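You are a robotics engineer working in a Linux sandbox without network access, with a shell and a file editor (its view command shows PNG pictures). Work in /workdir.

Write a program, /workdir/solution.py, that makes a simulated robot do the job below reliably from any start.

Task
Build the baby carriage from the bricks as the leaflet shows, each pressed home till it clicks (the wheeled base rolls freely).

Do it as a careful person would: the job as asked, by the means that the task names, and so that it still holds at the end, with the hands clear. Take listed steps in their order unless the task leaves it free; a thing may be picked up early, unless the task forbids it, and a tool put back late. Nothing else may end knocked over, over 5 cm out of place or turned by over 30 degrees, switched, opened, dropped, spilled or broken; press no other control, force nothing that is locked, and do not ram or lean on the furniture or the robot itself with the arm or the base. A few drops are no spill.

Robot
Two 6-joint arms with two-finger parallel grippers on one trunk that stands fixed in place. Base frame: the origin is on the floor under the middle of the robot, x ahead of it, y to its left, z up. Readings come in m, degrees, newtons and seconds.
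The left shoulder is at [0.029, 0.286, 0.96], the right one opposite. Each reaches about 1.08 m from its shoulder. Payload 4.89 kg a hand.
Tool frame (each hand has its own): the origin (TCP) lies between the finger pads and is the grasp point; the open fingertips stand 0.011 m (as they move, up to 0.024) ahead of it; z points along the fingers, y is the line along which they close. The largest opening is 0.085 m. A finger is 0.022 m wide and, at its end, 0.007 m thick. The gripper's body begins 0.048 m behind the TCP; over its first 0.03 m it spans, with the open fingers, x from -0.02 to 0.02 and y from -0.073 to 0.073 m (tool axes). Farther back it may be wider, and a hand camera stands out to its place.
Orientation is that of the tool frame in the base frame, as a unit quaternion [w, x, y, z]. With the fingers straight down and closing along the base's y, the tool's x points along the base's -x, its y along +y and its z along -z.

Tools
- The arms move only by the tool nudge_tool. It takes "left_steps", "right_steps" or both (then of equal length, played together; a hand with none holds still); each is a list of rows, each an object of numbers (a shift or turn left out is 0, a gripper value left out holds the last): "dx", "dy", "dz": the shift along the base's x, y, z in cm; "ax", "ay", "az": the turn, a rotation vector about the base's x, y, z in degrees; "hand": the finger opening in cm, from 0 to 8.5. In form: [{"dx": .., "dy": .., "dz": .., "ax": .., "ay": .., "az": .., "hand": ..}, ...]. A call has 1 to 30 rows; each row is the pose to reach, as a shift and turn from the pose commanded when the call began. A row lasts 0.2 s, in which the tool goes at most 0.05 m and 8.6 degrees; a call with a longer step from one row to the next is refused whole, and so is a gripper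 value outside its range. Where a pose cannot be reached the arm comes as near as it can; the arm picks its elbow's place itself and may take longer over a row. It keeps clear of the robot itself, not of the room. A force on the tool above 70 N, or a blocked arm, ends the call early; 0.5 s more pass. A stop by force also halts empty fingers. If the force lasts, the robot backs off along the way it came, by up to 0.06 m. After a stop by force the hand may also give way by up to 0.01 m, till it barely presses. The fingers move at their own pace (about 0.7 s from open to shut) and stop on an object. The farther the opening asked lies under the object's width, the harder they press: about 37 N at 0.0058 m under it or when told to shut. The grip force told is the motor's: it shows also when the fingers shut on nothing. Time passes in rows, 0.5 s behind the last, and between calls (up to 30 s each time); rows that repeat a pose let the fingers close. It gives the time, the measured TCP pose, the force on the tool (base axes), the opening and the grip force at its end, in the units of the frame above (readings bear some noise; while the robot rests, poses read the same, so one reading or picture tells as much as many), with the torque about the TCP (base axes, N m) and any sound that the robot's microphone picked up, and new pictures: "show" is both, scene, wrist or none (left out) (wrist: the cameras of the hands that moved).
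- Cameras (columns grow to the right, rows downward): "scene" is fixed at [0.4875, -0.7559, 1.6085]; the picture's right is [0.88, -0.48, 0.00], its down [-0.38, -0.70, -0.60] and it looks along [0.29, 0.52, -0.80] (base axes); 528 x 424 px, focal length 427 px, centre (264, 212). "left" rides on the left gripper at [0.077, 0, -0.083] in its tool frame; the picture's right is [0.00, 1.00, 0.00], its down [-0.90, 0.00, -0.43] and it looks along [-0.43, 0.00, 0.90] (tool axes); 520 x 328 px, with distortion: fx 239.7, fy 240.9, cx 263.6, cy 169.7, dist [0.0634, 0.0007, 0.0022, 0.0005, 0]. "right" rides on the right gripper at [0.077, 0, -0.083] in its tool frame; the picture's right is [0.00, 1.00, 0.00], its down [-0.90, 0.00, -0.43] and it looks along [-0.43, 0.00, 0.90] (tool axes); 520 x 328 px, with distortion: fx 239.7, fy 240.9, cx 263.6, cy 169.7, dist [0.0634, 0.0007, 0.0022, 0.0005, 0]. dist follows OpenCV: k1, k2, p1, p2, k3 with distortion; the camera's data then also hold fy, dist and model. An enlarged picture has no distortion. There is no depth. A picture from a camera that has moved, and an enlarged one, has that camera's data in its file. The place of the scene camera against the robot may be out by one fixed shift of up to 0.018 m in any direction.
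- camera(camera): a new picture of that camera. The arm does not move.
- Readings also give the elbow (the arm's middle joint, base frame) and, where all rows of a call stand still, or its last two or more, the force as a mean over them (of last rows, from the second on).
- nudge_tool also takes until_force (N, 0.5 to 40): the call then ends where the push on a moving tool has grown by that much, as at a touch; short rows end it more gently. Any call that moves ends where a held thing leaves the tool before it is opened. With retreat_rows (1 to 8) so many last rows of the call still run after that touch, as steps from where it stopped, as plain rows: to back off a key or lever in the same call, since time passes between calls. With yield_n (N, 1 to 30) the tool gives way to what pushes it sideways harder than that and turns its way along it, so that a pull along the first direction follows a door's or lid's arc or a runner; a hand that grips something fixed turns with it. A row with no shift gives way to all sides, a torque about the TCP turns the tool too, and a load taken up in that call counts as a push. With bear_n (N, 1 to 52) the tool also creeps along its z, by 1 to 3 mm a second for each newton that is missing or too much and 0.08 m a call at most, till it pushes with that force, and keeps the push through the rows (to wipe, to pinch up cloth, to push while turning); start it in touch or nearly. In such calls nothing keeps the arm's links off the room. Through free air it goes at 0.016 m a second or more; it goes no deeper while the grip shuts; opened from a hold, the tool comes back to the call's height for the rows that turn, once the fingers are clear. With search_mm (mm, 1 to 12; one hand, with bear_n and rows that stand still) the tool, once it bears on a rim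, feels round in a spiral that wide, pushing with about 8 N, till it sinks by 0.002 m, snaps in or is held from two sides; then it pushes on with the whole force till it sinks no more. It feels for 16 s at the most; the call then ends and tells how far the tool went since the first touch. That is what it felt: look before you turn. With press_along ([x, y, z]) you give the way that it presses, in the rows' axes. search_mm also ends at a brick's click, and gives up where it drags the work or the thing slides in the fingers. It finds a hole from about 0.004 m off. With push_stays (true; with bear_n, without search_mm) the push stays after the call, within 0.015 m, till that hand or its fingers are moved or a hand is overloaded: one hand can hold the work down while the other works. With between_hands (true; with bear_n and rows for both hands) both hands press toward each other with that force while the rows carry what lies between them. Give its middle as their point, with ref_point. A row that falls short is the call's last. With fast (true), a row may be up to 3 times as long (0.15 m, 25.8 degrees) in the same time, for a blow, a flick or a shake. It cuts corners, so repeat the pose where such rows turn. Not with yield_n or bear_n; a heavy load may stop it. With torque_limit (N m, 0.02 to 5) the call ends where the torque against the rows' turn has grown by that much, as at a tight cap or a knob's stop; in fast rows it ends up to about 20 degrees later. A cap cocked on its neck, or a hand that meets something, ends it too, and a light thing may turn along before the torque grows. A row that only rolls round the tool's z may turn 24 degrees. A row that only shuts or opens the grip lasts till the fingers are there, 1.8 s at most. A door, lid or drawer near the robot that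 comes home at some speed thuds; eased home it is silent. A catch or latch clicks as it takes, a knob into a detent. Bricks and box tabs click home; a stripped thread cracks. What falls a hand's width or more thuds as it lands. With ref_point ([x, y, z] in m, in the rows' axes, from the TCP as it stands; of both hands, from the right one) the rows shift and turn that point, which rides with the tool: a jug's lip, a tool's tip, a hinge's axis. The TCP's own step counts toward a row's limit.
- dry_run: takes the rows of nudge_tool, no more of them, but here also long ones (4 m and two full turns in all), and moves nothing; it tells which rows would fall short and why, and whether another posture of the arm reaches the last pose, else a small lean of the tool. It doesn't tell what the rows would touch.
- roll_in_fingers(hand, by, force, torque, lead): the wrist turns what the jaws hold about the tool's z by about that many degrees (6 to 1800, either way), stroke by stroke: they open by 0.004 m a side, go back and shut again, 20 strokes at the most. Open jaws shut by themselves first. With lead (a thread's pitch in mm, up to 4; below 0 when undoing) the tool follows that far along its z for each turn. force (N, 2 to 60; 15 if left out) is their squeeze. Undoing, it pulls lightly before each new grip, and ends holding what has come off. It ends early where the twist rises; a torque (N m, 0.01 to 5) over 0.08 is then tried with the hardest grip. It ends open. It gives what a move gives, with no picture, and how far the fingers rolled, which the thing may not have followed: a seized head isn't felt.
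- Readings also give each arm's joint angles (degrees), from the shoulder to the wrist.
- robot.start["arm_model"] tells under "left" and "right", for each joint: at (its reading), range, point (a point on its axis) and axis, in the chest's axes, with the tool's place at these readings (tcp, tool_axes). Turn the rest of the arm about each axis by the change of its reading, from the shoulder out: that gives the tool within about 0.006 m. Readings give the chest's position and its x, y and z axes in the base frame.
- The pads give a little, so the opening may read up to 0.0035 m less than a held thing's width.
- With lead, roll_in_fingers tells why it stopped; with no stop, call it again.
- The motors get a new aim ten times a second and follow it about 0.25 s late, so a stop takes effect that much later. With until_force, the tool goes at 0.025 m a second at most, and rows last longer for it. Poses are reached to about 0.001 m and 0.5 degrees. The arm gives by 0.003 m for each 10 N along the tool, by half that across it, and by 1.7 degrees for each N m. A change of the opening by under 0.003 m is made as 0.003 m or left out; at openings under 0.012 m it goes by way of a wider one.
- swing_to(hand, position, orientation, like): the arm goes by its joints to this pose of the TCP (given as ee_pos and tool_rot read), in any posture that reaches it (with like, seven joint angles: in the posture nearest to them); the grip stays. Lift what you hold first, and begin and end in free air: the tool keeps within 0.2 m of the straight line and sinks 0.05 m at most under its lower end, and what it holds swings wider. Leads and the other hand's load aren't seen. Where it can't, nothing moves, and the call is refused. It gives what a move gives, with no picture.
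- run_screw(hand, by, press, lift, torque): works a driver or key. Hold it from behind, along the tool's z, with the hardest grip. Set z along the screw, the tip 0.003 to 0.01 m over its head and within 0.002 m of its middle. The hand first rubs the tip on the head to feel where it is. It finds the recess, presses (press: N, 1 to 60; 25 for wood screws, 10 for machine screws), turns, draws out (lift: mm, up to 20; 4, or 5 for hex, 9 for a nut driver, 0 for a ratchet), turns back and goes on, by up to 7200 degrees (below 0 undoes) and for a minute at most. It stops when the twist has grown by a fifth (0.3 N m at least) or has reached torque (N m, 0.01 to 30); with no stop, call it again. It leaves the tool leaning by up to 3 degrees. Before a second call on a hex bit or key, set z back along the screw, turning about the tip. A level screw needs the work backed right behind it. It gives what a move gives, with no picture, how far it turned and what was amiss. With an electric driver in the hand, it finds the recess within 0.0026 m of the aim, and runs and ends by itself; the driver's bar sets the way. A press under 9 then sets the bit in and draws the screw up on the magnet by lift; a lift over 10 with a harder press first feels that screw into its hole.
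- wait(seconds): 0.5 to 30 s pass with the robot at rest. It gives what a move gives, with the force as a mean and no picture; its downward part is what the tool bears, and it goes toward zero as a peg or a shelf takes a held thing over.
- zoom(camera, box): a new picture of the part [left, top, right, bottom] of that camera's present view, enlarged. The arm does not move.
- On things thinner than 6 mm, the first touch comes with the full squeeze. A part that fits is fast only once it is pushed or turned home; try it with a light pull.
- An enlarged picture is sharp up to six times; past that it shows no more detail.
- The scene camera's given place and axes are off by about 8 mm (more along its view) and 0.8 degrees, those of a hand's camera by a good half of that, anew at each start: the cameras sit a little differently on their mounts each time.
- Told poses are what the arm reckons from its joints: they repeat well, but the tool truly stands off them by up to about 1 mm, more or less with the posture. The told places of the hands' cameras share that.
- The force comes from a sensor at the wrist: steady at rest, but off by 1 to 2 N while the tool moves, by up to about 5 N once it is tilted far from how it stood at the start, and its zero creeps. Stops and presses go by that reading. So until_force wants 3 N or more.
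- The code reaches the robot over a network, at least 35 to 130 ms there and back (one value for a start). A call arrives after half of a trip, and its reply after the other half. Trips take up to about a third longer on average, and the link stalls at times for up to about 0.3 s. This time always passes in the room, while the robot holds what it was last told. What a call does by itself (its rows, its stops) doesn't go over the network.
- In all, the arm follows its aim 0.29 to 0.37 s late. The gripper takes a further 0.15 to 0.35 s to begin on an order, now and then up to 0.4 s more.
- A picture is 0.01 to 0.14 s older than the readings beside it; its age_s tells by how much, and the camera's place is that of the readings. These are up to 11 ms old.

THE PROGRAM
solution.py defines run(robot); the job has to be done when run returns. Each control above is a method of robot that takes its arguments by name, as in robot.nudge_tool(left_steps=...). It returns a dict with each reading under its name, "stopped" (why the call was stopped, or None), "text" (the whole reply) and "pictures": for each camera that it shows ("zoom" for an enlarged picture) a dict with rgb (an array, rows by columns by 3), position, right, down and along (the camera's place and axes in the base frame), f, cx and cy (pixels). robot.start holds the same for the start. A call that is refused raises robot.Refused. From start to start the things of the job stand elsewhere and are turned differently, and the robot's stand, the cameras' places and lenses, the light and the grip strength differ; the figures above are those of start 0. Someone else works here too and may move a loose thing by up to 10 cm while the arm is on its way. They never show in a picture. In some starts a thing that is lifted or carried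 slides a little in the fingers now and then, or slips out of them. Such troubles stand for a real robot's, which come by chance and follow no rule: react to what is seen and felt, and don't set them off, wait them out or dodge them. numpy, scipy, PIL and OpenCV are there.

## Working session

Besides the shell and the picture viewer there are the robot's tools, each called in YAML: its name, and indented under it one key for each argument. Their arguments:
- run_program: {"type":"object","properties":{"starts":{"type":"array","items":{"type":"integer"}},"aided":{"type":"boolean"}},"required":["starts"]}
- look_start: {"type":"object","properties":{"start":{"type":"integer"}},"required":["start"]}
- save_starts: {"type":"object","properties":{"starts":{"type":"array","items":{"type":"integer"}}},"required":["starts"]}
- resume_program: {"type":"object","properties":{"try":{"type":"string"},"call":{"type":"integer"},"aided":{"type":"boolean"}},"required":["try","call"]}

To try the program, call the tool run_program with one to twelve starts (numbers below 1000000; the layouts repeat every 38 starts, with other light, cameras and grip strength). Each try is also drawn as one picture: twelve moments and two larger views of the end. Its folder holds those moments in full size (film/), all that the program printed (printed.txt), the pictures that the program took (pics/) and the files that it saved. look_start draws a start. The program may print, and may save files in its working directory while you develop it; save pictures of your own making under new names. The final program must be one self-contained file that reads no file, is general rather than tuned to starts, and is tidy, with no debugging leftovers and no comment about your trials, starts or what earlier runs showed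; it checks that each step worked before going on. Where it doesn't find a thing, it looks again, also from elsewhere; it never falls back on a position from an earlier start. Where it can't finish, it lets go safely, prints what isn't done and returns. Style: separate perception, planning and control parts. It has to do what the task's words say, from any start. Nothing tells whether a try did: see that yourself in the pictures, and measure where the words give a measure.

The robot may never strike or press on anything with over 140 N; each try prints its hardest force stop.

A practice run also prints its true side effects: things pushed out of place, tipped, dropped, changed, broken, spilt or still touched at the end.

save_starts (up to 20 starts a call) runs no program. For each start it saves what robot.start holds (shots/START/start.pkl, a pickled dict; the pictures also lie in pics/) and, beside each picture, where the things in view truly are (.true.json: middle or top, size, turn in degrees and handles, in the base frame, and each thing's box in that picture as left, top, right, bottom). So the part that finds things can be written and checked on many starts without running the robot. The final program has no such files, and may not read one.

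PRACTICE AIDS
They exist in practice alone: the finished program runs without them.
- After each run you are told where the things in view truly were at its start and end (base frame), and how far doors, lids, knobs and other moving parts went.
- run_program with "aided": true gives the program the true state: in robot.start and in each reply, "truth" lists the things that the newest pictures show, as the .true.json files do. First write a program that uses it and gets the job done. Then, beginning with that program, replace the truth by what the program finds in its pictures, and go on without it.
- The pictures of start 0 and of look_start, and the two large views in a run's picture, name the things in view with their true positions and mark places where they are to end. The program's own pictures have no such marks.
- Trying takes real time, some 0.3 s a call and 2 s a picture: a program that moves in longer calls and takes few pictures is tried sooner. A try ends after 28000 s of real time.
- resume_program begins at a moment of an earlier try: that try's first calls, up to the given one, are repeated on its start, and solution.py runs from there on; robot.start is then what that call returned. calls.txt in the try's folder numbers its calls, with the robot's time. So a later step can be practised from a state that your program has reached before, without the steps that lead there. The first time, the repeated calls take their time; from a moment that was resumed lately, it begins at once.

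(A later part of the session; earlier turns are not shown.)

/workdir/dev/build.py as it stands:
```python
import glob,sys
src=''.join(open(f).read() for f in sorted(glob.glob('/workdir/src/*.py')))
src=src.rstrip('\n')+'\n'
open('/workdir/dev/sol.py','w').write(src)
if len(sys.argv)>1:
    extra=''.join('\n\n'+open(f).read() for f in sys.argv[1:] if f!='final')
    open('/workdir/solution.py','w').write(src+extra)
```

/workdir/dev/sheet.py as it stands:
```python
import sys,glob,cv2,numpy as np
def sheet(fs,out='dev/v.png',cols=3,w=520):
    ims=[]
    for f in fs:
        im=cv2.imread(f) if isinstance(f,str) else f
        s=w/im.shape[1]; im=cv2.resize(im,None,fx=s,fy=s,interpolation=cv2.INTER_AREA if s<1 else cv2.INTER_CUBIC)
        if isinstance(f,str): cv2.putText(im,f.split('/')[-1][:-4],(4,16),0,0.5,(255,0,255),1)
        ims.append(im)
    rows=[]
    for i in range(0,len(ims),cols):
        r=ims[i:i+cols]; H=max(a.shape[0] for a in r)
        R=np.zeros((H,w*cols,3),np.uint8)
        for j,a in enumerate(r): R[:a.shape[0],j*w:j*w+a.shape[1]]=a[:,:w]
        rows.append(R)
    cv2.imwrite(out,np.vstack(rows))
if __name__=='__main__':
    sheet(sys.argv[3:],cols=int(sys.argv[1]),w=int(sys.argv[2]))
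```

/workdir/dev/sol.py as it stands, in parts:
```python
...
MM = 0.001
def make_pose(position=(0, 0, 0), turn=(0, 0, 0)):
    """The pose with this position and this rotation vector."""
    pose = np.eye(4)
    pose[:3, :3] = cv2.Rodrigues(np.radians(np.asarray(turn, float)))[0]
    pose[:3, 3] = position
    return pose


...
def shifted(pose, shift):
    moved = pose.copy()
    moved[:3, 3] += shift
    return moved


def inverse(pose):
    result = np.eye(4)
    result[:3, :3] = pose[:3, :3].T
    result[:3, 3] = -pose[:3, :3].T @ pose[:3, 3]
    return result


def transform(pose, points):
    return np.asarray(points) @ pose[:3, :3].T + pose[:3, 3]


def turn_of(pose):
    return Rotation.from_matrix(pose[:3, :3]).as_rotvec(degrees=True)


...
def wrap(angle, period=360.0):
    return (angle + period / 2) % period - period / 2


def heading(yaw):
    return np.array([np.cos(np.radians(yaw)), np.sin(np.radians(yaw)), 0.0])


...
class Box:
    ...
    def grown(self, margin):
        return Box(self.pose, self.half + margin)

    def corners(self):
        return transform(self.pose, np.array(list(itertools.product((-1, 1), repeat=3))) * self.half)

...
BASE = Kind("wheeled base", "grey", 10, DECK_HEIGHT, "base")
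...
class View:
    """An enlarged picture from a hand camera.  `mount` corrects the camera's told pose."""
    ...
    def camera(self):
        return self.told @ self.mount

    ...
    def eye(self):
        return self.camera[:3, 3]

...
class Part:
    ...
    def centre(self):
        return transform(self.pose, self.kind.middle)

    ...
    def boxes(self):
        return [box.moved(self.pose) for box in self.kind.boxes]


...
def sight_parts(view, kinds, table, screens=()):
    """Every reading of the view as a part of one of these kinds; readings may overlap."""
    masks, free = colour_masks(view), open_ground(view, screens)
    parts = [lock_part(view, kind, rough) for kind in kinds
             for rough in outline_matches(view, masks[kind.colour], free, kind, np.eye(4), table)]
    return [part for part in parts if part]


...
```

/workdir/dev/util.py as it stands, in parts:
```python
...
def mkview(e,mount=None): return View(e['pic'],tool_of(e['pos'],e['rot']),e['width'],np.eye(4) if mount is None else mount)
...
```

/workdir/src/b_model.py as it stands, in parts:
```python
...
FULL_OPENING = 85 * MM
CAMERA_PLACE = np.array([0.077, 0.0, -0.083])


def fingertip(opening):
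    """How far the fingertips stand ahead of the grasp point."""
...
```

```bash
cd /workdir && cat > src/e_reach.py <<'E'


# =============================================================================
# Planning: what the arms reach
# =============================================================================

SIDES = {"left": 1, "right": -1}
SHOULDER = np.array([0.06, 0.42, 0.96])
ARM_LENGTH = 0.817
ARM_OFFSET = 0.134
WRIST_LINK = 0.1
WRIST_TO_TOOL = 0.242
WRIST_TURN = 160.0
FINGERS_DOWN = make_pose(turn=(0, 180, 0))


def tool_pose(position, yaw=0.0, tilt=0.0, roll=0.0):
    """The fingers point down, tilted toward the heading `yaw`; the camera rides behind them."""
    pose = make_pose(position)
    pose[:3, :3] = Rotation.from_euler("ZYX", (yaw, -tilt, roll), degrees=True).as_matrix()
    return pose @ FINGERS_DOWN


def tool_angles(tool):
    """The yaw, tilt and roll of a tool pose."""
    return Rotation.from_matrix((tool @ FINGERS_DOWN)[:3, :3]).as_euler("ZYX", degrees=True) * (1, -1, 1)


def backed_off(tool, distance):
    return shifted(tool, -distance * tool[:3, 2])


def arm_plane(side, point):
    """For a wrist at this point: the heading of the arm's plane and the wrist's (out, up) in it."""
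    way = point - SHOULDER * (1, SIDES[side], 1)
    out = np.sqrt(max(way[0] ** 2 + way[1] ** 2 - ARM_OFFSET ** 2, 1e-6))
    yaw = np.degrees(np.arctan2(way[1], way[0]) + SIDES[side] * np.arctan2(ARM_OFFSET, out))
    return yaw, np.array([out, way[2]])


def spare_reach(side, tool):
    """How much farther the arm could stretch than this pose needs."""
    yaw, wrist = arm_plane(side, backed_off(tool, WRIST_TO_TOOL)[:3, 3])
    link = np.array([-tool[2, 2], tool[:3, 2] @ heading(yaw)])
    return ARM_LENGTH - float(np.linalg.norm(wrist - WRIST_LINK * link / np.linalg.norm(link)))


def wrist_turn(side, tool):
    return wrap(tool_angles(tool)[0] - arm_plane(side, backed_off(tool, WRIST_TO_TOOL)[:3, 3])[0])


def reaches(side, tool, margin=15 * MM):
    return spare_reach(side, tool) > margin and abs(wrist_turn(side, tool)) < WRIST_TURN


def between(side, start, goal, stride, turn_stride=7.0):
    """Even steps from one tool pose to another, turning the way that the wrist allows."""
    angles = tool_angles(start)
    change = wrap(tool_angles(goal) - angles)
    change[0] += 360 * round((wrist_turn(side, goal) - wrist_turn(side, start) - change[0]) / 360)
    shift = goal[:3, 3] - start[:3, 3]
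    count = int(np.ceil(max(np.linalg.norm(shift) / stride, np.linalg.norm(change) / turn_stride, 1e-6)))
    return [tool_pose(start[:3, 3] + share * shift, *(angles + share * change))
            for share in np.arange(1, count + 1) / count]


def viewing_pose(point, yaw, tilt, distance):
    """The tool pose from which the camera has the point in the middle of its picture."""
    tool = tool_pose((0, 0, 0), yaw, tilt)
    return shifted(tool, point - transform(tool, CAMERA_PLACE + distance * CLEAR_SIGHT))
E
cat > src/g_arm.py <<'E'


# =============================================================================
# Control: one arm
# =============================================================================

ROWS_PER_CALL = 22
STRIDE = 30 * MM


class Arm:
    """One arm with its hand and camera.  `aim` is the commanded pose, `pose` the measured one."""

    def __init__(self, robot, side):
        self.robot, self.side = robot, side
        self.lens = robot.start["pictures"][side]
        self.mount = np.eye(4)
        self._read(robot.start)
        self.aim = self.pose

    def _read(self, reply):
        w, x, y, z = reply[self.side + "_tool_rot"]
        self.pose = make_pose(reply[self.side + "_ee_pos"], Rotation.from_quat((x, y, z, w)).as_rotvec(degrees=True))
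        self.opening = reply[self.side + "_gripper_width"]
        self.force = np.array(reply[self.side + "_contact_force"])
        self.stopped = reply["stopped"]
        self.clicked = "click" in str(reply.get("heard"))

    def _row(self, pose, opening):
        values = np.r_[100 * (pose[:3, 3] - self.aim[:3, 3]), turn_of(pose @ inverse(self.aim))]
        row = dict(zip(("dx", "dy", "dz", "ax", "ay", "az"), values.tolist()))
        return row if opening is None else {**row, "hand": 100 * float(opening)}

    def play(self, poses, opening=None, **options):
        """Runs through these poses, one a row.  Tells whether it got to the end."""
        for first in range(0, len(poses), ROWS_PER_CALL):
            batch = poses[first:first + ROWS_PER_CALL]
            rows = [self._row(pose, opening) for pose in batch]
            self._read(self.robot.nudge_tool(**{self.side + "_steps": rows}, **options))
            astray = np.linalg.norm(self.pose[:3, 3] - batch[-1][:3, 3]) > 2 * MM
            self.aim = self.pose if self.stopped or astray else batch[-1]
            if self.stopped:
                return False
        return True

    def follow(self, waypoints, opening=None, stride=STRIDE, **options):
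        """Goes straight from waypoint to waypoint, pausing at each so as not to cut the corner."""
        poses = [self.aim]
        for goal in waypoints:
            poses += between(self.side, poses[-1], goal, stride) + [goal, goal]
        return self.play(poses[1:-2], opening, **options)

    def set_fingers(self, opening):
        self.play([self.aim], opening)
        self.play([self.aim], opening)

    def zoom(self, box):
        reply = self.robot.zoom(camera=self.side, box=[int(edge) for edge in box])
        return View(reply["pictures"]["zoom"], self.pose, self.opening, self.mount)

    def look(self, points, least_width=130):
        """An enlarged picture that takes in these points."""
        local = transform(inverse(self.pose @ CAMERA), points)
        pixels = (self.lens["cx"], self.lens["cy"]) + self.lens["f"] * local[:, :2] / np.maximum(local[:, 2:], 0.02)
        size = np.array(self.lens["rgb"].shape[1::-1])
        low, high = np.clip(pixels.min(0), 0, size), np.clip(pixels.max(0), 0, size)
        half = size / 2 * min(1.0, max(((high - low) / size).max(), least_width / size[0]))
        middle = np.clip((low + high) / 2, half, size - half)
        return self.zoom(np.r_[middle - half, middle + half])
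E
python3 - <<'E'
s=open('/workdir/src/b_model.py').read()
s=s.replace("CAMERA_PLACE = np.array([0.077, 0.0, -0.083])\n","""CAMERA_PLACE = np.array([0.077, 0.0, -0.083])
CAMERA = make_pose(CAMERA_PLACE, (0, -25.4, 0)) @ make_pose(turn=(0, 0, 90))
CLEAR_SIGHT = np.array([-0.28, 0.0, 0.96])
""")
open('/workdir/src/b_model.py','w').write(s)
E
python3 dev/build.py; cat > dev/t6.py <<'E'
from util import *
D=pickle.load(open('runs/011_start2/data.pkl','rb'))
for e in D['data'][5:25:4]:
    v=mkview(e); d=inverse(v.tool@CAMERA)@v.told
    print(d[:3,3]*1000,turn_of(d),'reach',spare_reach(e['hand'],v.tool),'elbow',e['joints'][3],0.817-np.sqrt(.425**2+.392**2+2*.425*.392*np.cos(np.radians(e['joints'][3]))),wrist_turn(e['hand'],v.tool),e['joints'][6])
E
python3 dev/t6.py; cat runs/011_start2/calls.txt | sed -n 1,8p | cut -c1-200
```

```text
[ 0.5   -0.704  0.243] [-0.074  0.035  0.046] reach 0.09850377098287721 elbow 56.9 0.0984944861658974 -3.329767342619107 -3.2
[ 0.087 -0.725 -0.341] [-0.052 -0.071  0.03 ] reach 0.024005963473706093 elbow 27.9 0.024056302159130127 -8.819718869163893 -8.9
[-0.163 -1.015 -0.252] [-0.061  0.037  0.014] reach 0.00447339841317107 elbow 12.0 0.004468289502185474 -9.029286243806013 -8.9
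[ 0.353 -0.736  0.01 ] [0.006 0.022 0.012] reach 0.22328904760240575 elbow 86.9 0.22344455988801926 -12.10457646673916 -12.1
[ 0.414 -0.057  0.361] [-0.18  -0.037  0.077] reach 0.06338873805256606 elbow 45.5 0.06345373939969001 9.228069345592274 -9.2
1 1.5 s nudge_tool
2 2.8 s nudge_tool
3 2.8 s zoom
4 2.9 s zoom
5 2.9 s zoom
6 3.0 s zoom
7 4.9 s nudge_tool
8 6.8 s nudge_tool
```

```bash
cd /workdir && cat > dev/e7.py <<'E'
import pickle
def LOG(*a):
    with open('log.txt','a') as f: print(*a,file=f)
def slim(v): return dict(rgb=v.rgb,f=v.focal,cx=v.centre[0]+.5,cy=v.centre[1]+.5,told=v.told,tool=v.tool,opening=v.opening)
def run(robot):
    arms={s:Arm(robot,s) for s in SIDES}; data=[]; truth={}
    z0=robot.zoom
    def zoom(**k):
        r=z0(**k)
        for t in r.get('truth',[]): truth[(t['name'],tuple(t['centre']))]=t
        return r
    class R: start=robot.start; nudge_tool=robot.nudge_tool
    R.zoom=staticmethod(zoom); R.nudge_tool=staticmethod(robot.nudge_tool)
    for a in arms.values(): a.robot=R
    views=[]
    for s,a in arms.items():
        for x,tilt in ((0.67,0),(0.81,0),(0.88,15)):
            a.follow([tool_pose((x,0.33*SIDES[s],1.05),0,tilt)])
            for box in ([0,0,325,205],[195,0,520,205]):
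                v=a.zoom(box); views.append(v); data.append((s,'survey',slim(v)))
        a.follow([tool_pose((0.62,0.5*SIDES[s],1.0))])
    base=max([p for v in views for p in sight_parts(v,[BASE],0.74)],key=lambda p:p.evidence)
    LOG(base.pose)
    for s,a in arms.items():
        az=arm_plane(s,base.centre)[0]
        C=[viewing_pose(base.centre,az+y,t,d) for y in (-90,-60,-30,0,30,60,90) for t in (0,15,30) for d in (0.24,0.3)]
        C=[c for c in C if reaches(s,c) and c[0,3]<0.93]
        chosen=[C[0]]
        while len(chosen)<5: chosen.append(max(C,key=lambda c:min(np.linalg.norm((tool_angles(c)-tool_angles(o))*(1,2.5,1)) for o in chosen)))
        for c in sorted(chosen,key=lambda c:wrist_turn(s,c)):
            a.follow([c]); v=a.look(np.vstack([b.grown(0.02).corners() for b in base.boxes[:1]])); data.append((s,'calib',slim(v)))
            LOG(s,tool_angles(c).round(),c[:3,3].round(3),a.stopped)
        a.follow([tool_pose((0.62,0.5*SIDES[s],1.0))])
    a=arms['left']; a.follow([tool_pose((0.80,0.08,1.10),0,45)])
    data.append(('left','leaflet',slim(a.zoom([60,0,400,214]))))
    pickle.dump(dict(data=data,truth=list(truth.values())),open('data.pkl','wb'))
E
python3 dev/build.py dev/e7.py
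```

```text
(no output)
```

run_program:
  starts: [0,3,4,5,6,7,9,11]
  aided: true

```text
start 0: the program ran to its end; ended at 60 s after 45 calls; force stops 0; side effects: none; picture: runs/013_start0/film.png
truly, at the start (base frame, m): grey wheeled base middle [0.855, -0.144, 0.758], turned -145.0 degrees; red two-by-two brick middle [0.919, -0.408, 0.752], turned 99.0 degrees; red two-by-two brick middle [0.761, -0.513, 0.752], turned -14.0 degrees; orange round brick middle [0.791, 0.134, 0.752], turned 101.0 degrees; white two-by-six building plate middle [0.819, -0.313, 0.745], turned -156.0 degrees; blue two-by-four brick middle [0.906, 0.229, 0.752], turned -32.0 degrees; blue two-by-four brick middle [0.936, -0.293, 0.752], turned 47.0 degrees; light blue two-by-two brick middle [0.676, -0.108, 0.752], turned -153.0 degrees; yellow two-by-four brick middle [0.803, 0.015, 0.752], turned 74.0 degrees; light blue two-by-two brick middle [0.896, -0.517, 0.752], turned 69.0 degrees; pink two-by-two building plate middle [0.69, -0.02, 0.745], turned 178.0 degrees; red two-by-two brick middle [0.687, 0.043, 0.752], turned 93.0 degrees; light green two-by-four brick middle [0.695, 0.202, 0.752], turned 103.0 degrees; red two-by-two brick middle [0.686, -0.593, 0.752], turned 93.0 degrees; light green two-by-three brick middle [0.819, 0.2, 0.752], turned 154.0 degrees; light green two-by-two sloped brick middle [0.8, -0.621, 0.752], turned 7.0 degrees
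truly, at the end (base frame, m): grey wheeled base middle [0.855, -0.144, 0.758], turned -145.0 degrees; red two-by-two brick middle [0.919, -0.408, 0.752], turned 99.0 degrees; red two-by-two brick middle [0.761, -0.513, 0.752], turned -14.0 degrees; orange round brick middle [0.791, 0.134, 0.752], turned 101.0 degrees; white two-by-six building plate middle [0.819, -0.313, 0.745], turned -156.0 degrees; blue two-by-four brick middle [0.906, 0.229, 0.752], turned -32.0 degrees; blue two-by-four brick middle [0.936, -0.293, 0.752], turned 47.0 degrees; light blue two-by-two brick middle [0.676, -0.108, 0.752], turned -153.0 degrees; yellow two-by-four brick middle [0.803, 0.015, 0.752], turned 74.0 degrees; light blue two-by-two brick middle [0.896, -0.517, 0.752], turned 69.0 degrees; pink two-by-two building plate middle [0.69, -0.02, 0.745], turned 178.0 degrees; red two-by-two brick middle [0.687, 0.043, 0.752], turned 93.0 degrees; light green two-by-four brick middle [0.695, 0.202, 0.752], turned 103.0 degrees; red two-by-two brick middle [0.686, -0.593, 0.752], turned 93.0 degrees; light green two-by-three brick middle [0.819, 0.2, 0.752], turned 154.0 degrees; light green two-by-two sloped brick middle [0.8, -0.621, 0.752], turned 7.0 degrees

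start 3: the program ran to its end; ended at 59 s after 45 calls; force stops 0; side effects: none; picture: runs/013_start3/film.png
truly, at the start (base frame, m): grey wheeled base middle [0.852, -0.13, 0.758], turned -91.0 degrees; red two-by-two brick middle [0.922, -0.262, 0.752], turned -147.0 degrees; red two-by-two brick middle [0.798, 0.002, 0.752], turned 12.0 degrees; orange round brick middle [0.778, 0.341, 0.752], turned -165.0 degrees; white two-by-six building plate middle [0.795, -0.361, 0.745], turned -45.0 degrees; blue two-by-four brick middle [0.916, 0.361, 0.752], turned 131.0 degrees; blue two-by-four brick middle [0.956, 0.038, 0.752], turned 88.0 degrees; light blue two-by-two brick middle [0.682, 0.412, 0.752], turned -166.0 degrees; yellow two-by-four brick middle [0.841, 0.202, 0.752], turned 137.0 degrees; light blue two-by-two brick middle [0.711, 0.007, 0.752], turned -86.0 degrees; pink two-by-two building plate middle [0.959, 0.189, 0.745], turned -66.0 degrees; red two-by-two brick middle [0.879, 0.493, 0.752], turned 102.0 degrees; light green two-by-four brick middle [0.648, 0.062, 0.752], turned -97.0 degrees; red two-by-two brick middle [0.758, -0.128, 0.752], turned 61.0 degrees; light green two-by-three brick middle [0.76, 0.25, 0.752], turned -164.0 degrees; light green two-by-two sloped brick middle [0.694, -0.363, 0.752], turned 38.0 degrees
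truly, at the end (base frame, m): grey wheeled base middle [0.852, -0.13, 0.758], turned -91.0 degrees; red two-by-two brick middle [0.922, -0.262, 0.752], turned -147.0 degrees; red two-by-two brick middle [0.798, 0.002, 0.752], turned 12.0 degrees; orange round brick middle [0.778, 0.341, 0.752], turned -165.0 degrees; white two-by-six building plate middle [0.795, -0.361, 0.745], turned -45.0 degrees; blue two-by-four brick middle [0.916, 0.361, 0.752], turned 131.0 degrees; blue two-by-four brick middle [0.956, 0.038, 0.752], turned 88.0 degrees; light blue two-by-two brick middle [0.682, 0.412, 0.752], turned -166.0 degrees; yellow two-by-four brick middle [0.841, 0.202, 0.752], turned 137.0 degrees; light blue two-by-two brick middle [0.711, 0.007, 0.752], turned -86.0 degrees; pink two-by-two building plate middle [0.959, 0.189, 0.745], turned -66.0 degrees; red two-by-two brick middle [0.879, 0.493, 0.752], turned 102.0 degrees; light green two-by-four brick middle [0.648, 0.062, 0.752], turned -97.0 degrees; red two-by-two brick middle [0.758, -0.128, 0.752], turned 61.0 degrees; light green two-by-three brick middle [0.76, 0.25, 0.752], turned -164.0 degrees; light green two-by-two sloped brick middle [0.694, -0.363, 0.752], turned 38.0 degrees

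start 4: the program ran to its end; ended at 62 s after 44 calls; force stops 0; side effects: none; picture: runs/013_start4/film.png
truly, at the start (base frame, m): grey wheeled base middle [0.841, -0.061, 0.758], turned -8.0 degrees; red two-by-two brick middle [0.656, -0.283, 0.752], turned -36.0 degrees; red two-by-two brick middle [0.973, -0.437, 0.752], turned 27.0 degrees; orange round brick middle [0.715, 0.153, 0.752], turned 24.0 degrees; white two-by-six building plate middle [0.748, -0.221, 0.745], turned -36.0 degrees; blue two-by-four brick middle [0.907, 0.221, 0.752], turned -89.0 degrees; blue two-by-four brick middle [0.764, -0.524, 0.752], turned 28.0 degrees; light blue two-by-two brick middle [0.676, -0.026, 0.752], turned -5.0 degrees; yellow two-by-four brick middle [0.759, 0.234, 0.752], turned -121.0 degrees; light blue two-by-two brick middle [0.908, -0.291, 0.752], turned 70.0 degrees; pink two-by-two building plate middle [0.835, 0.147, 0.745], turned 65.0 degrees; red two-by-two brick middle [0.895, 0.15, 0.752], turned -87.0 degrees; light green two-by-four brick middle [0.698, -0.097, 0.752], turned 140.0 degrees; red two-by-two brick middle [0.808, -0.418, 0.752], turned -162.0 degrees; light green two-by-three brick middle [0.973, 0.16, 0.752], turned 45.0 degrees; light green two-by-two sloped brick middle [0.991, -0.123, 0.752], turned 35.0 degrees
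truly, at the end (base frame, m): grey wheeled base middle [0.841, -0.061, 0.758], turned -8.0 degrees; red two-by-two brick middle [0.656, -0.283, 0.752], turned -36.0 degrees; red two-by-two brick middle [0.973, -0.437, 0.752], turned 27.0 degrees; orange round brick middle [0.715, 0.153, 0.752], turned 24.0 degrees; white two-by-six building plate middle [0.748, -0.221, 0.745], turned -36.0 degrees; blue two-by-four brick middle [0.907, 0.221, 0.752], turned -89.0 degrees; blue two-by-four brick middle [0.764, -0.524, 0.752], turned 28.0 degrees; light blue two-by-two brick middle [0.676, -0.026, 0.752], turned -5.0 degrees; yellow two-by-four brick middle [0.759, 0.234, 0.752], turned -121.0 degrees; light blue two-by-two brick middle [0.908, -0.291, 0.752], turned 70.0 degrees; pink two-by-two building plate middle [0.835, 0.147, 0.745], turned 65.0 degrees; red two-by-two brick middle [0.895, 0.15, 0.752], turned -87.0 degrees; light green two-by-four brick middle [0.698, -0.097, 0.752], turned 140.0 degrees; red two-by-two brick middle [0.808, -0.418, 0.752], turned -162.0 degrees; light green two-by-three brick middle [0.973, 0.16, 0.752], turned 45.0 degrees; light green two-by-two sloped brick middle [0.991, -0.123, 0.752], turned 35.0 degrees

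start 5: the program ran to its end; ended at 62 s after 46 calls; force stops 0; side effects: none; picture: runs/013_start5/film.png
truly, at the start (base frame, m): grey wheeled base middle [0.852, -0.22, 0.758], turned 93.0 degrees; red two-by-two brick middle [0.76, -0.215, 0.752], turned -30.0 degrees; red two-by-two brick middle [0.805, -0.543, 0.752], turned -179.0 degrees; orange round brick middle [0.703, -0.176, 0.752], turned -1.0 degrees; white two-by-six building plate middle [0.885, -0.439, 0.745], turned -106.0 degrees; blue two-by-four brick middle [0.913, -0.08, 0.752], turned 164.0 degrees; blue two-by-four brick middle [0.696, -0.292, 0.752], turned -5.0 degrees; light blue two-by-two brick middle [0.717, -0.051, 0.752], turned 50.0 degrees; yellow two-by-four brick middle [0.95, 0.119, 0.752], turned 37.0 degrees; light blue two-by-two brick middle [0.741, -0.701, 0.752], turned -83.0 degrees; pink two-by-two building plate middle [0.745, 0.195, 0.745], turned 159.0 degrees; red two-by-two brick middle [0.85, 0.03, 0.752], turned -138.0 degrees; light green two-by-four brick middle [0.717, 0.087, 0.752], turned -34.0 degrees; red two-by-two brick middle [0.779, -0.344, 0.752], turned 103.0 degrees; light green two-by-three brick middle [0.952, -0.276, 0.752], turned -123.0 degrees; light green two-by-two sloped brick middle [0.741, -0.416, 0.752], turned 142.0 degrees
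truly, at the end (base frame, m): grey wheeled base middle [0.852, -0.22, 0.758], turned 93.0 degrees; red two-by-two brick middle [0.76, -0.215, 0.752], turned -30.0 degrees; red two-by-two brick middle [0.805, -0.543, 0.752], turned -179.0 degrees; orange round brick middle [0.703, -0.176, 0.752], turned -1.0 degrees; white two-by-six building plate middle [0.885, -0.439, 0.745], turned -106.0 degrees; blue two-by-four brick middle [0.913, -0.08, 0.752], turned 164.0 degrees; blue two-by-four brick middle [0.696, -0.292, 0.752], turned -5.0 degrees; light blue two-by-two brick middle [0.717, -0.051, 0.752], turned 50.0 degrees; yellow two-by-four brick middle [0.95, 0.119, 0.752], turned 37.0 degrees; light blue two-by-two brick middle [0.741, -0.701, 0.752], turned -83.0 degrees; pink two-by-two building plate middle [0.745, 0.195, 0.745], turned 159.0 degrees; red two-by-two brick middle [0.85, 0.03, 0.752], turned -138.0 degrees; light green two-by-four brick middle [0.717, 0.087, 0.752], turned -34.0 degrees; red two-by-two brick middle [0.779, -0.344, 0.752], turned 103.0 degrees; light green two-by-three brick middle [0.952, -0.276, 0.752], turned -123.0 degrees; light green two-by-two sloped brick middle [0.741, -0.416, 0.752], turned 142.0 degrees

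start 6: the program ran to its end; ended at 59 s after 46 calls; force stops 0; side effects: none; picture: runs/013_start6/film.png
truly, at the start (base frame, m): grey wheeled base middle [0.909, -0.195, 0.758], turned 135.0 degrees; red two-by-two brick middle [0.796, -0.036, 0.752], turned -61.0 degrees; red two-by-two brick middle [0.718, -0.037, 0.752], turned -143.0 degrees; orange round brick middle [0.669, 0.043, 0.752], turned -169.0 degrees; white two-by-six building plate middle [0.737, -0.181, 0.745], turned 56.0 degrees; blue two-by-four brick middle [0.966, 0.327, 0.752], turned 91.0 degrees; blue two-by-four brick middle [0.883, -0.034, 0.752], turned 4.0 degrees; light blue two-by-two brick middle [0.877, 0.297, 0.752], turned 157.0 degrees; yellow two-by-four brick middle [0.731, 0.037, 0.752], turned -106.0 degrees; light blue two-by-two brick middle [0.768, -0.317, 0.752], turned 82.0 degrees; pink two-by-two building plate middle [0.795, 0.141, 0.745], turned -60.0 degrees; red two-by-two brick middle [0.71, 0.337, 0.752], turned -84.0 degrees; light green two-by-four brick middle [0.802, 0.34, 0.752], turned -25.0 degrees; red two-by-two brick middle [0.901, -0.358, 0.752], turned -152.0 degrees; light green two-by-three brick middle [0.721, 0.173, 0.752], turned 147.0 degrees; light green two-by-two sloped brick middle [0.712, -0.354, 0.752], turned 175.0 degrees
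truly, at the end (base frame, m): grey wheeled base middle [0.909, -0.195, 0.758], turned 135.0 degrees; red two-by-two brick middle [0.796, -0.036, 0.752], turned -61.0 degrees; red two-by-two brick middle [0.718, -0.037, 0.752], turned -143.0 degrees; orange round brick middle [0.669, 0.043, 0.752], turned -169.0 degrees; white two-by-six building plate middle [0.737, -0.181, 0.745], turned 56.0 degrees; blue two-by-four brick middle [0.966, 0.327, 0.752], turned 91.0 degrees; blue two-by-four brick middle [0.883, -0.034, 0.752], turned 4.0 degrees; light blue two-by-two brick middle [0.877, 0.297, 0.752], turned 157.0 degrees; yellow two-by-four brick middle [0.731, 0.037, 0.752], turned -106.0 degrees; light blue two-by-two brick middle [0.768, -0.317, 0.752], turned 82.0 degrees; pink two-by-two building plate middle [0.795, 0.141, 0.745], turned -60.0 degrees; red two-by-two brick middle [0.71, 0.337, 0.752], turned -84.0 degrees; light green two-by-four brick middle [0.802, 0.34, 0.752], turned -25.0 degrees; red two-by-two brick middle [0.901, -0.358, 0.752], turned -152.0 degrees; light green two-by-three brick middle [0.721, 0.173, 0.752], turned 147.0 degrees; light green two-by-two sloped brick middle [0.712, -0.354, 0.752], turned 175.0 degrees

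start 7: the program ran to its end; ended at 63 s after 44 calls; force stops 0; side effects: none; picture: runs/013_start7/film.png
truly, at the start (base frame, m): grey wheeled base middle [0.766, 0.043, 0.758], turned 88.0 degrees; red two-by-two brick middle [0.747, -0.413, 0.752], turned 52.0 degrees; red two-by-two brick middle [0.794, -0.192, 0.752], turned 22.0 degrees; orange round brick middle [0.819, 0.224, 0.752], turned 150.0 degrees; white two-by-six building plate middle [0.768, -0.102, 0.745], turned 25.0 degrees; blue two-by-four brick middle [1.009, 0.26, 0.752], turned -160.0 degrees; blue two-by-four brick middle [0.655, -0.194, 0.752], turned 176.0 degrees; light blue two-by-two brick middle [0.635, 0.306, 0.752], turned -139.0 degrees; yellow two-by-four brick middle [0.895, 0.145, 0.752], turned 168.0 degrees; light blue two-by-two brick middle [0.905, -0.455, 0.752], turned 68.0 degrees; pink two-by-two building plate middle [0.642, 0.158, 0.745], turned -161.0 degrees; red two-by-two brick middle [0.755, 0.3, 0.752], turned -83.0 degrees; light green two-by-four brick middle [0.955, 0.351, 0.752], turned -175.0 degrees; red two-by-two brick middle [0.637, -0.252, 0.752], turned 39.0 degrees; light green two-by-three brick middle [0.918, 0.015, 0.752], turned 102.0 degrees; light green two-by-two sloped brick middle [0.873, -0.188, 0.752], turned 1.0 degrees
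truly, at the end (base frame, m): grey wheeled base middle [0.766, 0.043, 0.758], turned 88.0 degrees; red two-by-two brick middle [0.747, -0.413, 0.752], turned 52.0 degrees; red two-by-two brick middle [0.794, -0.192, 0.752], turned 22.0 degrees; orange round brick middle [0.819, 0.224, 0.752], turned 150.0 degrees; white two-by-six building plate middle [0.768, -0.102, 0.745], turned 25.0 degrees; blue two-by-four brick middle [1.009, 0.26, 0.752], turned -160.0 degrees; blue two-by-four brick middle [0.655, -0.194, 0.752], turned 176.0 degrees; light blue two-by-two brick middle [0.635, 0.306, 0.752], turned -139.0 degrees; yellow two-by-four brick middle [0.895, 0.145, 0.752], turned 168.0 degrees; light blue two-by-two brick middle [0.905, -0.455, 0.752], turned 68.0 degrees; pink two-by-two building plate middle [0.642, 0.158, 0.745], turned -161.0 degrees; red two-by-two brick middle [0.755, 0.3, 0.752], turned -83.0 degrees; light green two-by-four brick middle [0.955, 0.351, 0.752], turned -175.0 degrees; red two-by-two brick middle [0.637, -0.252, 0.752], turned 39.0 degrees; light green two-by-three brick middle [0.918, 0.015, 0.752], turned 102.0 degrees; light green two-by-two sloped brick middle [0.873, -0.188, 0.752], turned 1.0 degrees

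start 9: the program ran to its end; ended at 61 s after 44 calls; force stops 0; side effects: none; picture: runs/013_start9/film.png
truly, at the start (base frame, m): grey wheeled base middle [0.843, -0.002, 0.758], turned -99.0 degrees; red two-by-two brick middle [0.726, -0.061, 0.752], turned -47.0 degrees; red two-by-two brick middle [0.621, -0.319, 0.752], turned -82.0 degrees; orange round brick middle [0.812, 0.372, 0.752], turned 40.0 degrees; white two-by-six building plate middle [0.745, -0.403, 0.745], turned -162.0 degrees; blue two-by-four brick middle [0.982, 0.443, 0.752], turned 145.0 degrees; blue two-by-four brick middle [0.729, 0.048, 0.752], turned 172.0 degrees; light blue two-by-two brick middle [0.894, 0.219, 0.752], turned -154.0 degrees; yellow two-by-four brick middle [0.678, 0.379, 0.752], turned -176.0 degrees; light blue two-by-two brick middle [0.732, -0.229, 0.752], turned 98.0 degrees; pink two-by-two building plate middle [0.786, 0.124, 0.745], turned 164.0 degrees; red two-by-two brick middle [0.813, 0.247, 0.752], turned -33.0 degrees; light green two-by-four brick middle [0.991, 0.302, 0.752], turned -167.0 degrees; red two-by-two brick middle [0.901, -0.149, 0.752], turned -156.0 degrees; light green two-by-three brick middle [0.637, 0.009, 0.752], turned 79.0 degrees; light green two-by-two sloped brick middle [0.865, -0.308, 0.752], turned -102.0 degrees
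truly, at the end (base frame, m): grey wheeled base middle [0.843, -0.002, 0.758], turned -99.0 degrees; red two-by-two brick middle [0.726, -0.061, 0.752], turned -47.0 degrees; red two-by-two brick middle [0.621, -0.319, 0.752], turned -82.0 degrees; orange round brick middle [0.812, 0.372, 0.752], turned 40.0 degrees; white two-by-six building plate middle [0.745, -0.403, 0.745], turned -162.0 degrees; blue two-by-four brick middle [0.982, 0.443, 0.752], turned 145.0 degrees; blue two-by-four brick middle [0.729, 0.048, 0.752], turned 172.0 degrees; light blue two-by-two brick middle [0.894, 0.219, 0.752], turned -154.0 degrees; yellow two-by-four brick middle [0.678, 0.379, 0.752], turned -176.0 degrees; light blue two-by-two brick middle [0.732, -0.229, 0.752], turned 98.0 degrees; pink two-by-two building plate middle [0.786, 0.124, 0.745], turned 164.0 degrees; red two-by-two brick middle [0.813, 0.247, 0.752], turned -33.0 degrees; light green two-by-four brick middle [0.991, 0.302, 0.752], turned -167.0 degrees; red two-by-two brick middle [0.901, -0.149, 0.752], turned -156.0 degrees; light green two-by-three brick middle [0.637, 0.009, 0.752], turned 79.0 degrees; light green two-by-two sloped brick middle [0.865, -0.308, 0.752], turned -102.0 degrees

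start 11: the program ran to its end; ended at 64 s after 44 calls; force stops 0; side effects: none; picture: runs/013_start11/film.png
truly, at the start (base frame, m): grey wheeled base middle [0.789, 0.067, 0.758], turned -4.0 degrees; red two-by-two brick middle [0.66, -0.083, 0.752], turned -34.0 degrees; red two-by-two brick middle [0.789, -0.042, 0.752], turned 179.0 degrees; orange round brick middle [0.675, 0.384, 0.752], turned 168.0 degrees; white two-by-six building plate middle [0.76, -0.196, 0.745], turned -60.0 degrees; blue two-by-four brick middle [0.691, 0.187, 0.752], turned 6.0 degrees; blue two-by-four brick middle [0.633, -0.319, 0.752], turned 69.0 degrees; light blue two-by-two brick middle [0.807, 0.32, 0.752], turned -170.0 degrees; yellow two-by-four brick middle [0.914, 0.32, 0.752], turned 46.0 degrees; light blue two-by-two brick middle [0.92, -0.161, 0.752], turned 47.0 degrees; pink two-by-two building plate middle [0.85, 0.418, 0.745], turned 167.0 degrees; red two-by-two brick middle [0.777, 0.229, 0.752], turned 81.0 degrees; light green two-by-four brick middle [0.902, 0.227, 0.752], turned -115.0 degrees; red two-by-two brick middle [0.738, -0.382, 0.752], turned 72.0 degrees; light green two-by-three brick middle [0.692, 0.316, 0.752], turned -78.0 degrees; light green two-by-two sloped brick middle [0.849, -0.108, 0.752], turned -97.0 degrees
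truly, at the end (base frame, m): grey wheeled base middle [0.789, 0.067, 0.758], turned -4.0 degrees; red two-by-two brick middle [0.66, -0.083, 0.752], turned -34.0 degrees; red two-by-two brick middle [0.789, -0.042, 0.752], turned 179.0 degrees; orange round brick middle [0.675, 0.384, 0.752], turned 168.0 degrees; white two-by-six building plate middle [0.76, -0.196, 0.745], turned -60.0 degrees; blue two-by-four brick middle [0.691, 0.187, 0.752], turned 6.0 degrees; blue two-by-four brick middle [0.633, -0.319, 0.752], turned 69.0 degrees; light blue two-by-two brick middle [0.807, 0.32, 0.752], turned -170.0 degrees; yellow two-by-four brick middle [0.914, 0.32, 0.752], turned 46.0 degrees; light blue two-by-two brick middle [0.92, -0.161, 0.752], turned 47.0 degrees; pink two-by-two building plate middle [0.85, 0.418, 0.745], turned 167.0 degrees; red two-by-two brick middle [0.777, 0.229, 0.752], turned 81.0 degrees; light green two-by-four brick middle [0.902, 0.227, 0.752], turned -115.0 degrees; red two-by-two brick middle [0.738, -0.382, 0.752], turned 72.0 degrees; light green two-by-three brick middle [0.692, 0.316, 0.752], turned -78.0 degrees; light green two-by-two sloped brick middle [0.849, -0.108, 0.752], turned -97.0 degrees
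```

```bash
cd /workdir && cat >> dev/util.py <<'E'
def unslim(d,mount=None):
    T=d['told']
    return View(dict(rgb=d['rgb'],f=d['f'],cx=d['cx'],cy=d['cy'],right=T[:3,0],down=T[:3,1],along=T[:3,2],position=T[:3,3]),d['tool'],d['opening'],np.eye(4) if mount is None else mount)
E
python3 - <<'E'
import sys; sys.path.insert(0,'dev')
from util import *
ims=[]
for s in (0,3,4,5,6,7,9,11):
    D=pickle.load(open(f'runs/013_start{s}/data.pkl','rb'))
    ims.append(np.ascontiguousarray(D['data'][-1][2]['rgb'][::-1,::-1,::-1]))
sheet(ims,cols=3,w=640)
E
```

```text
(no output)
```

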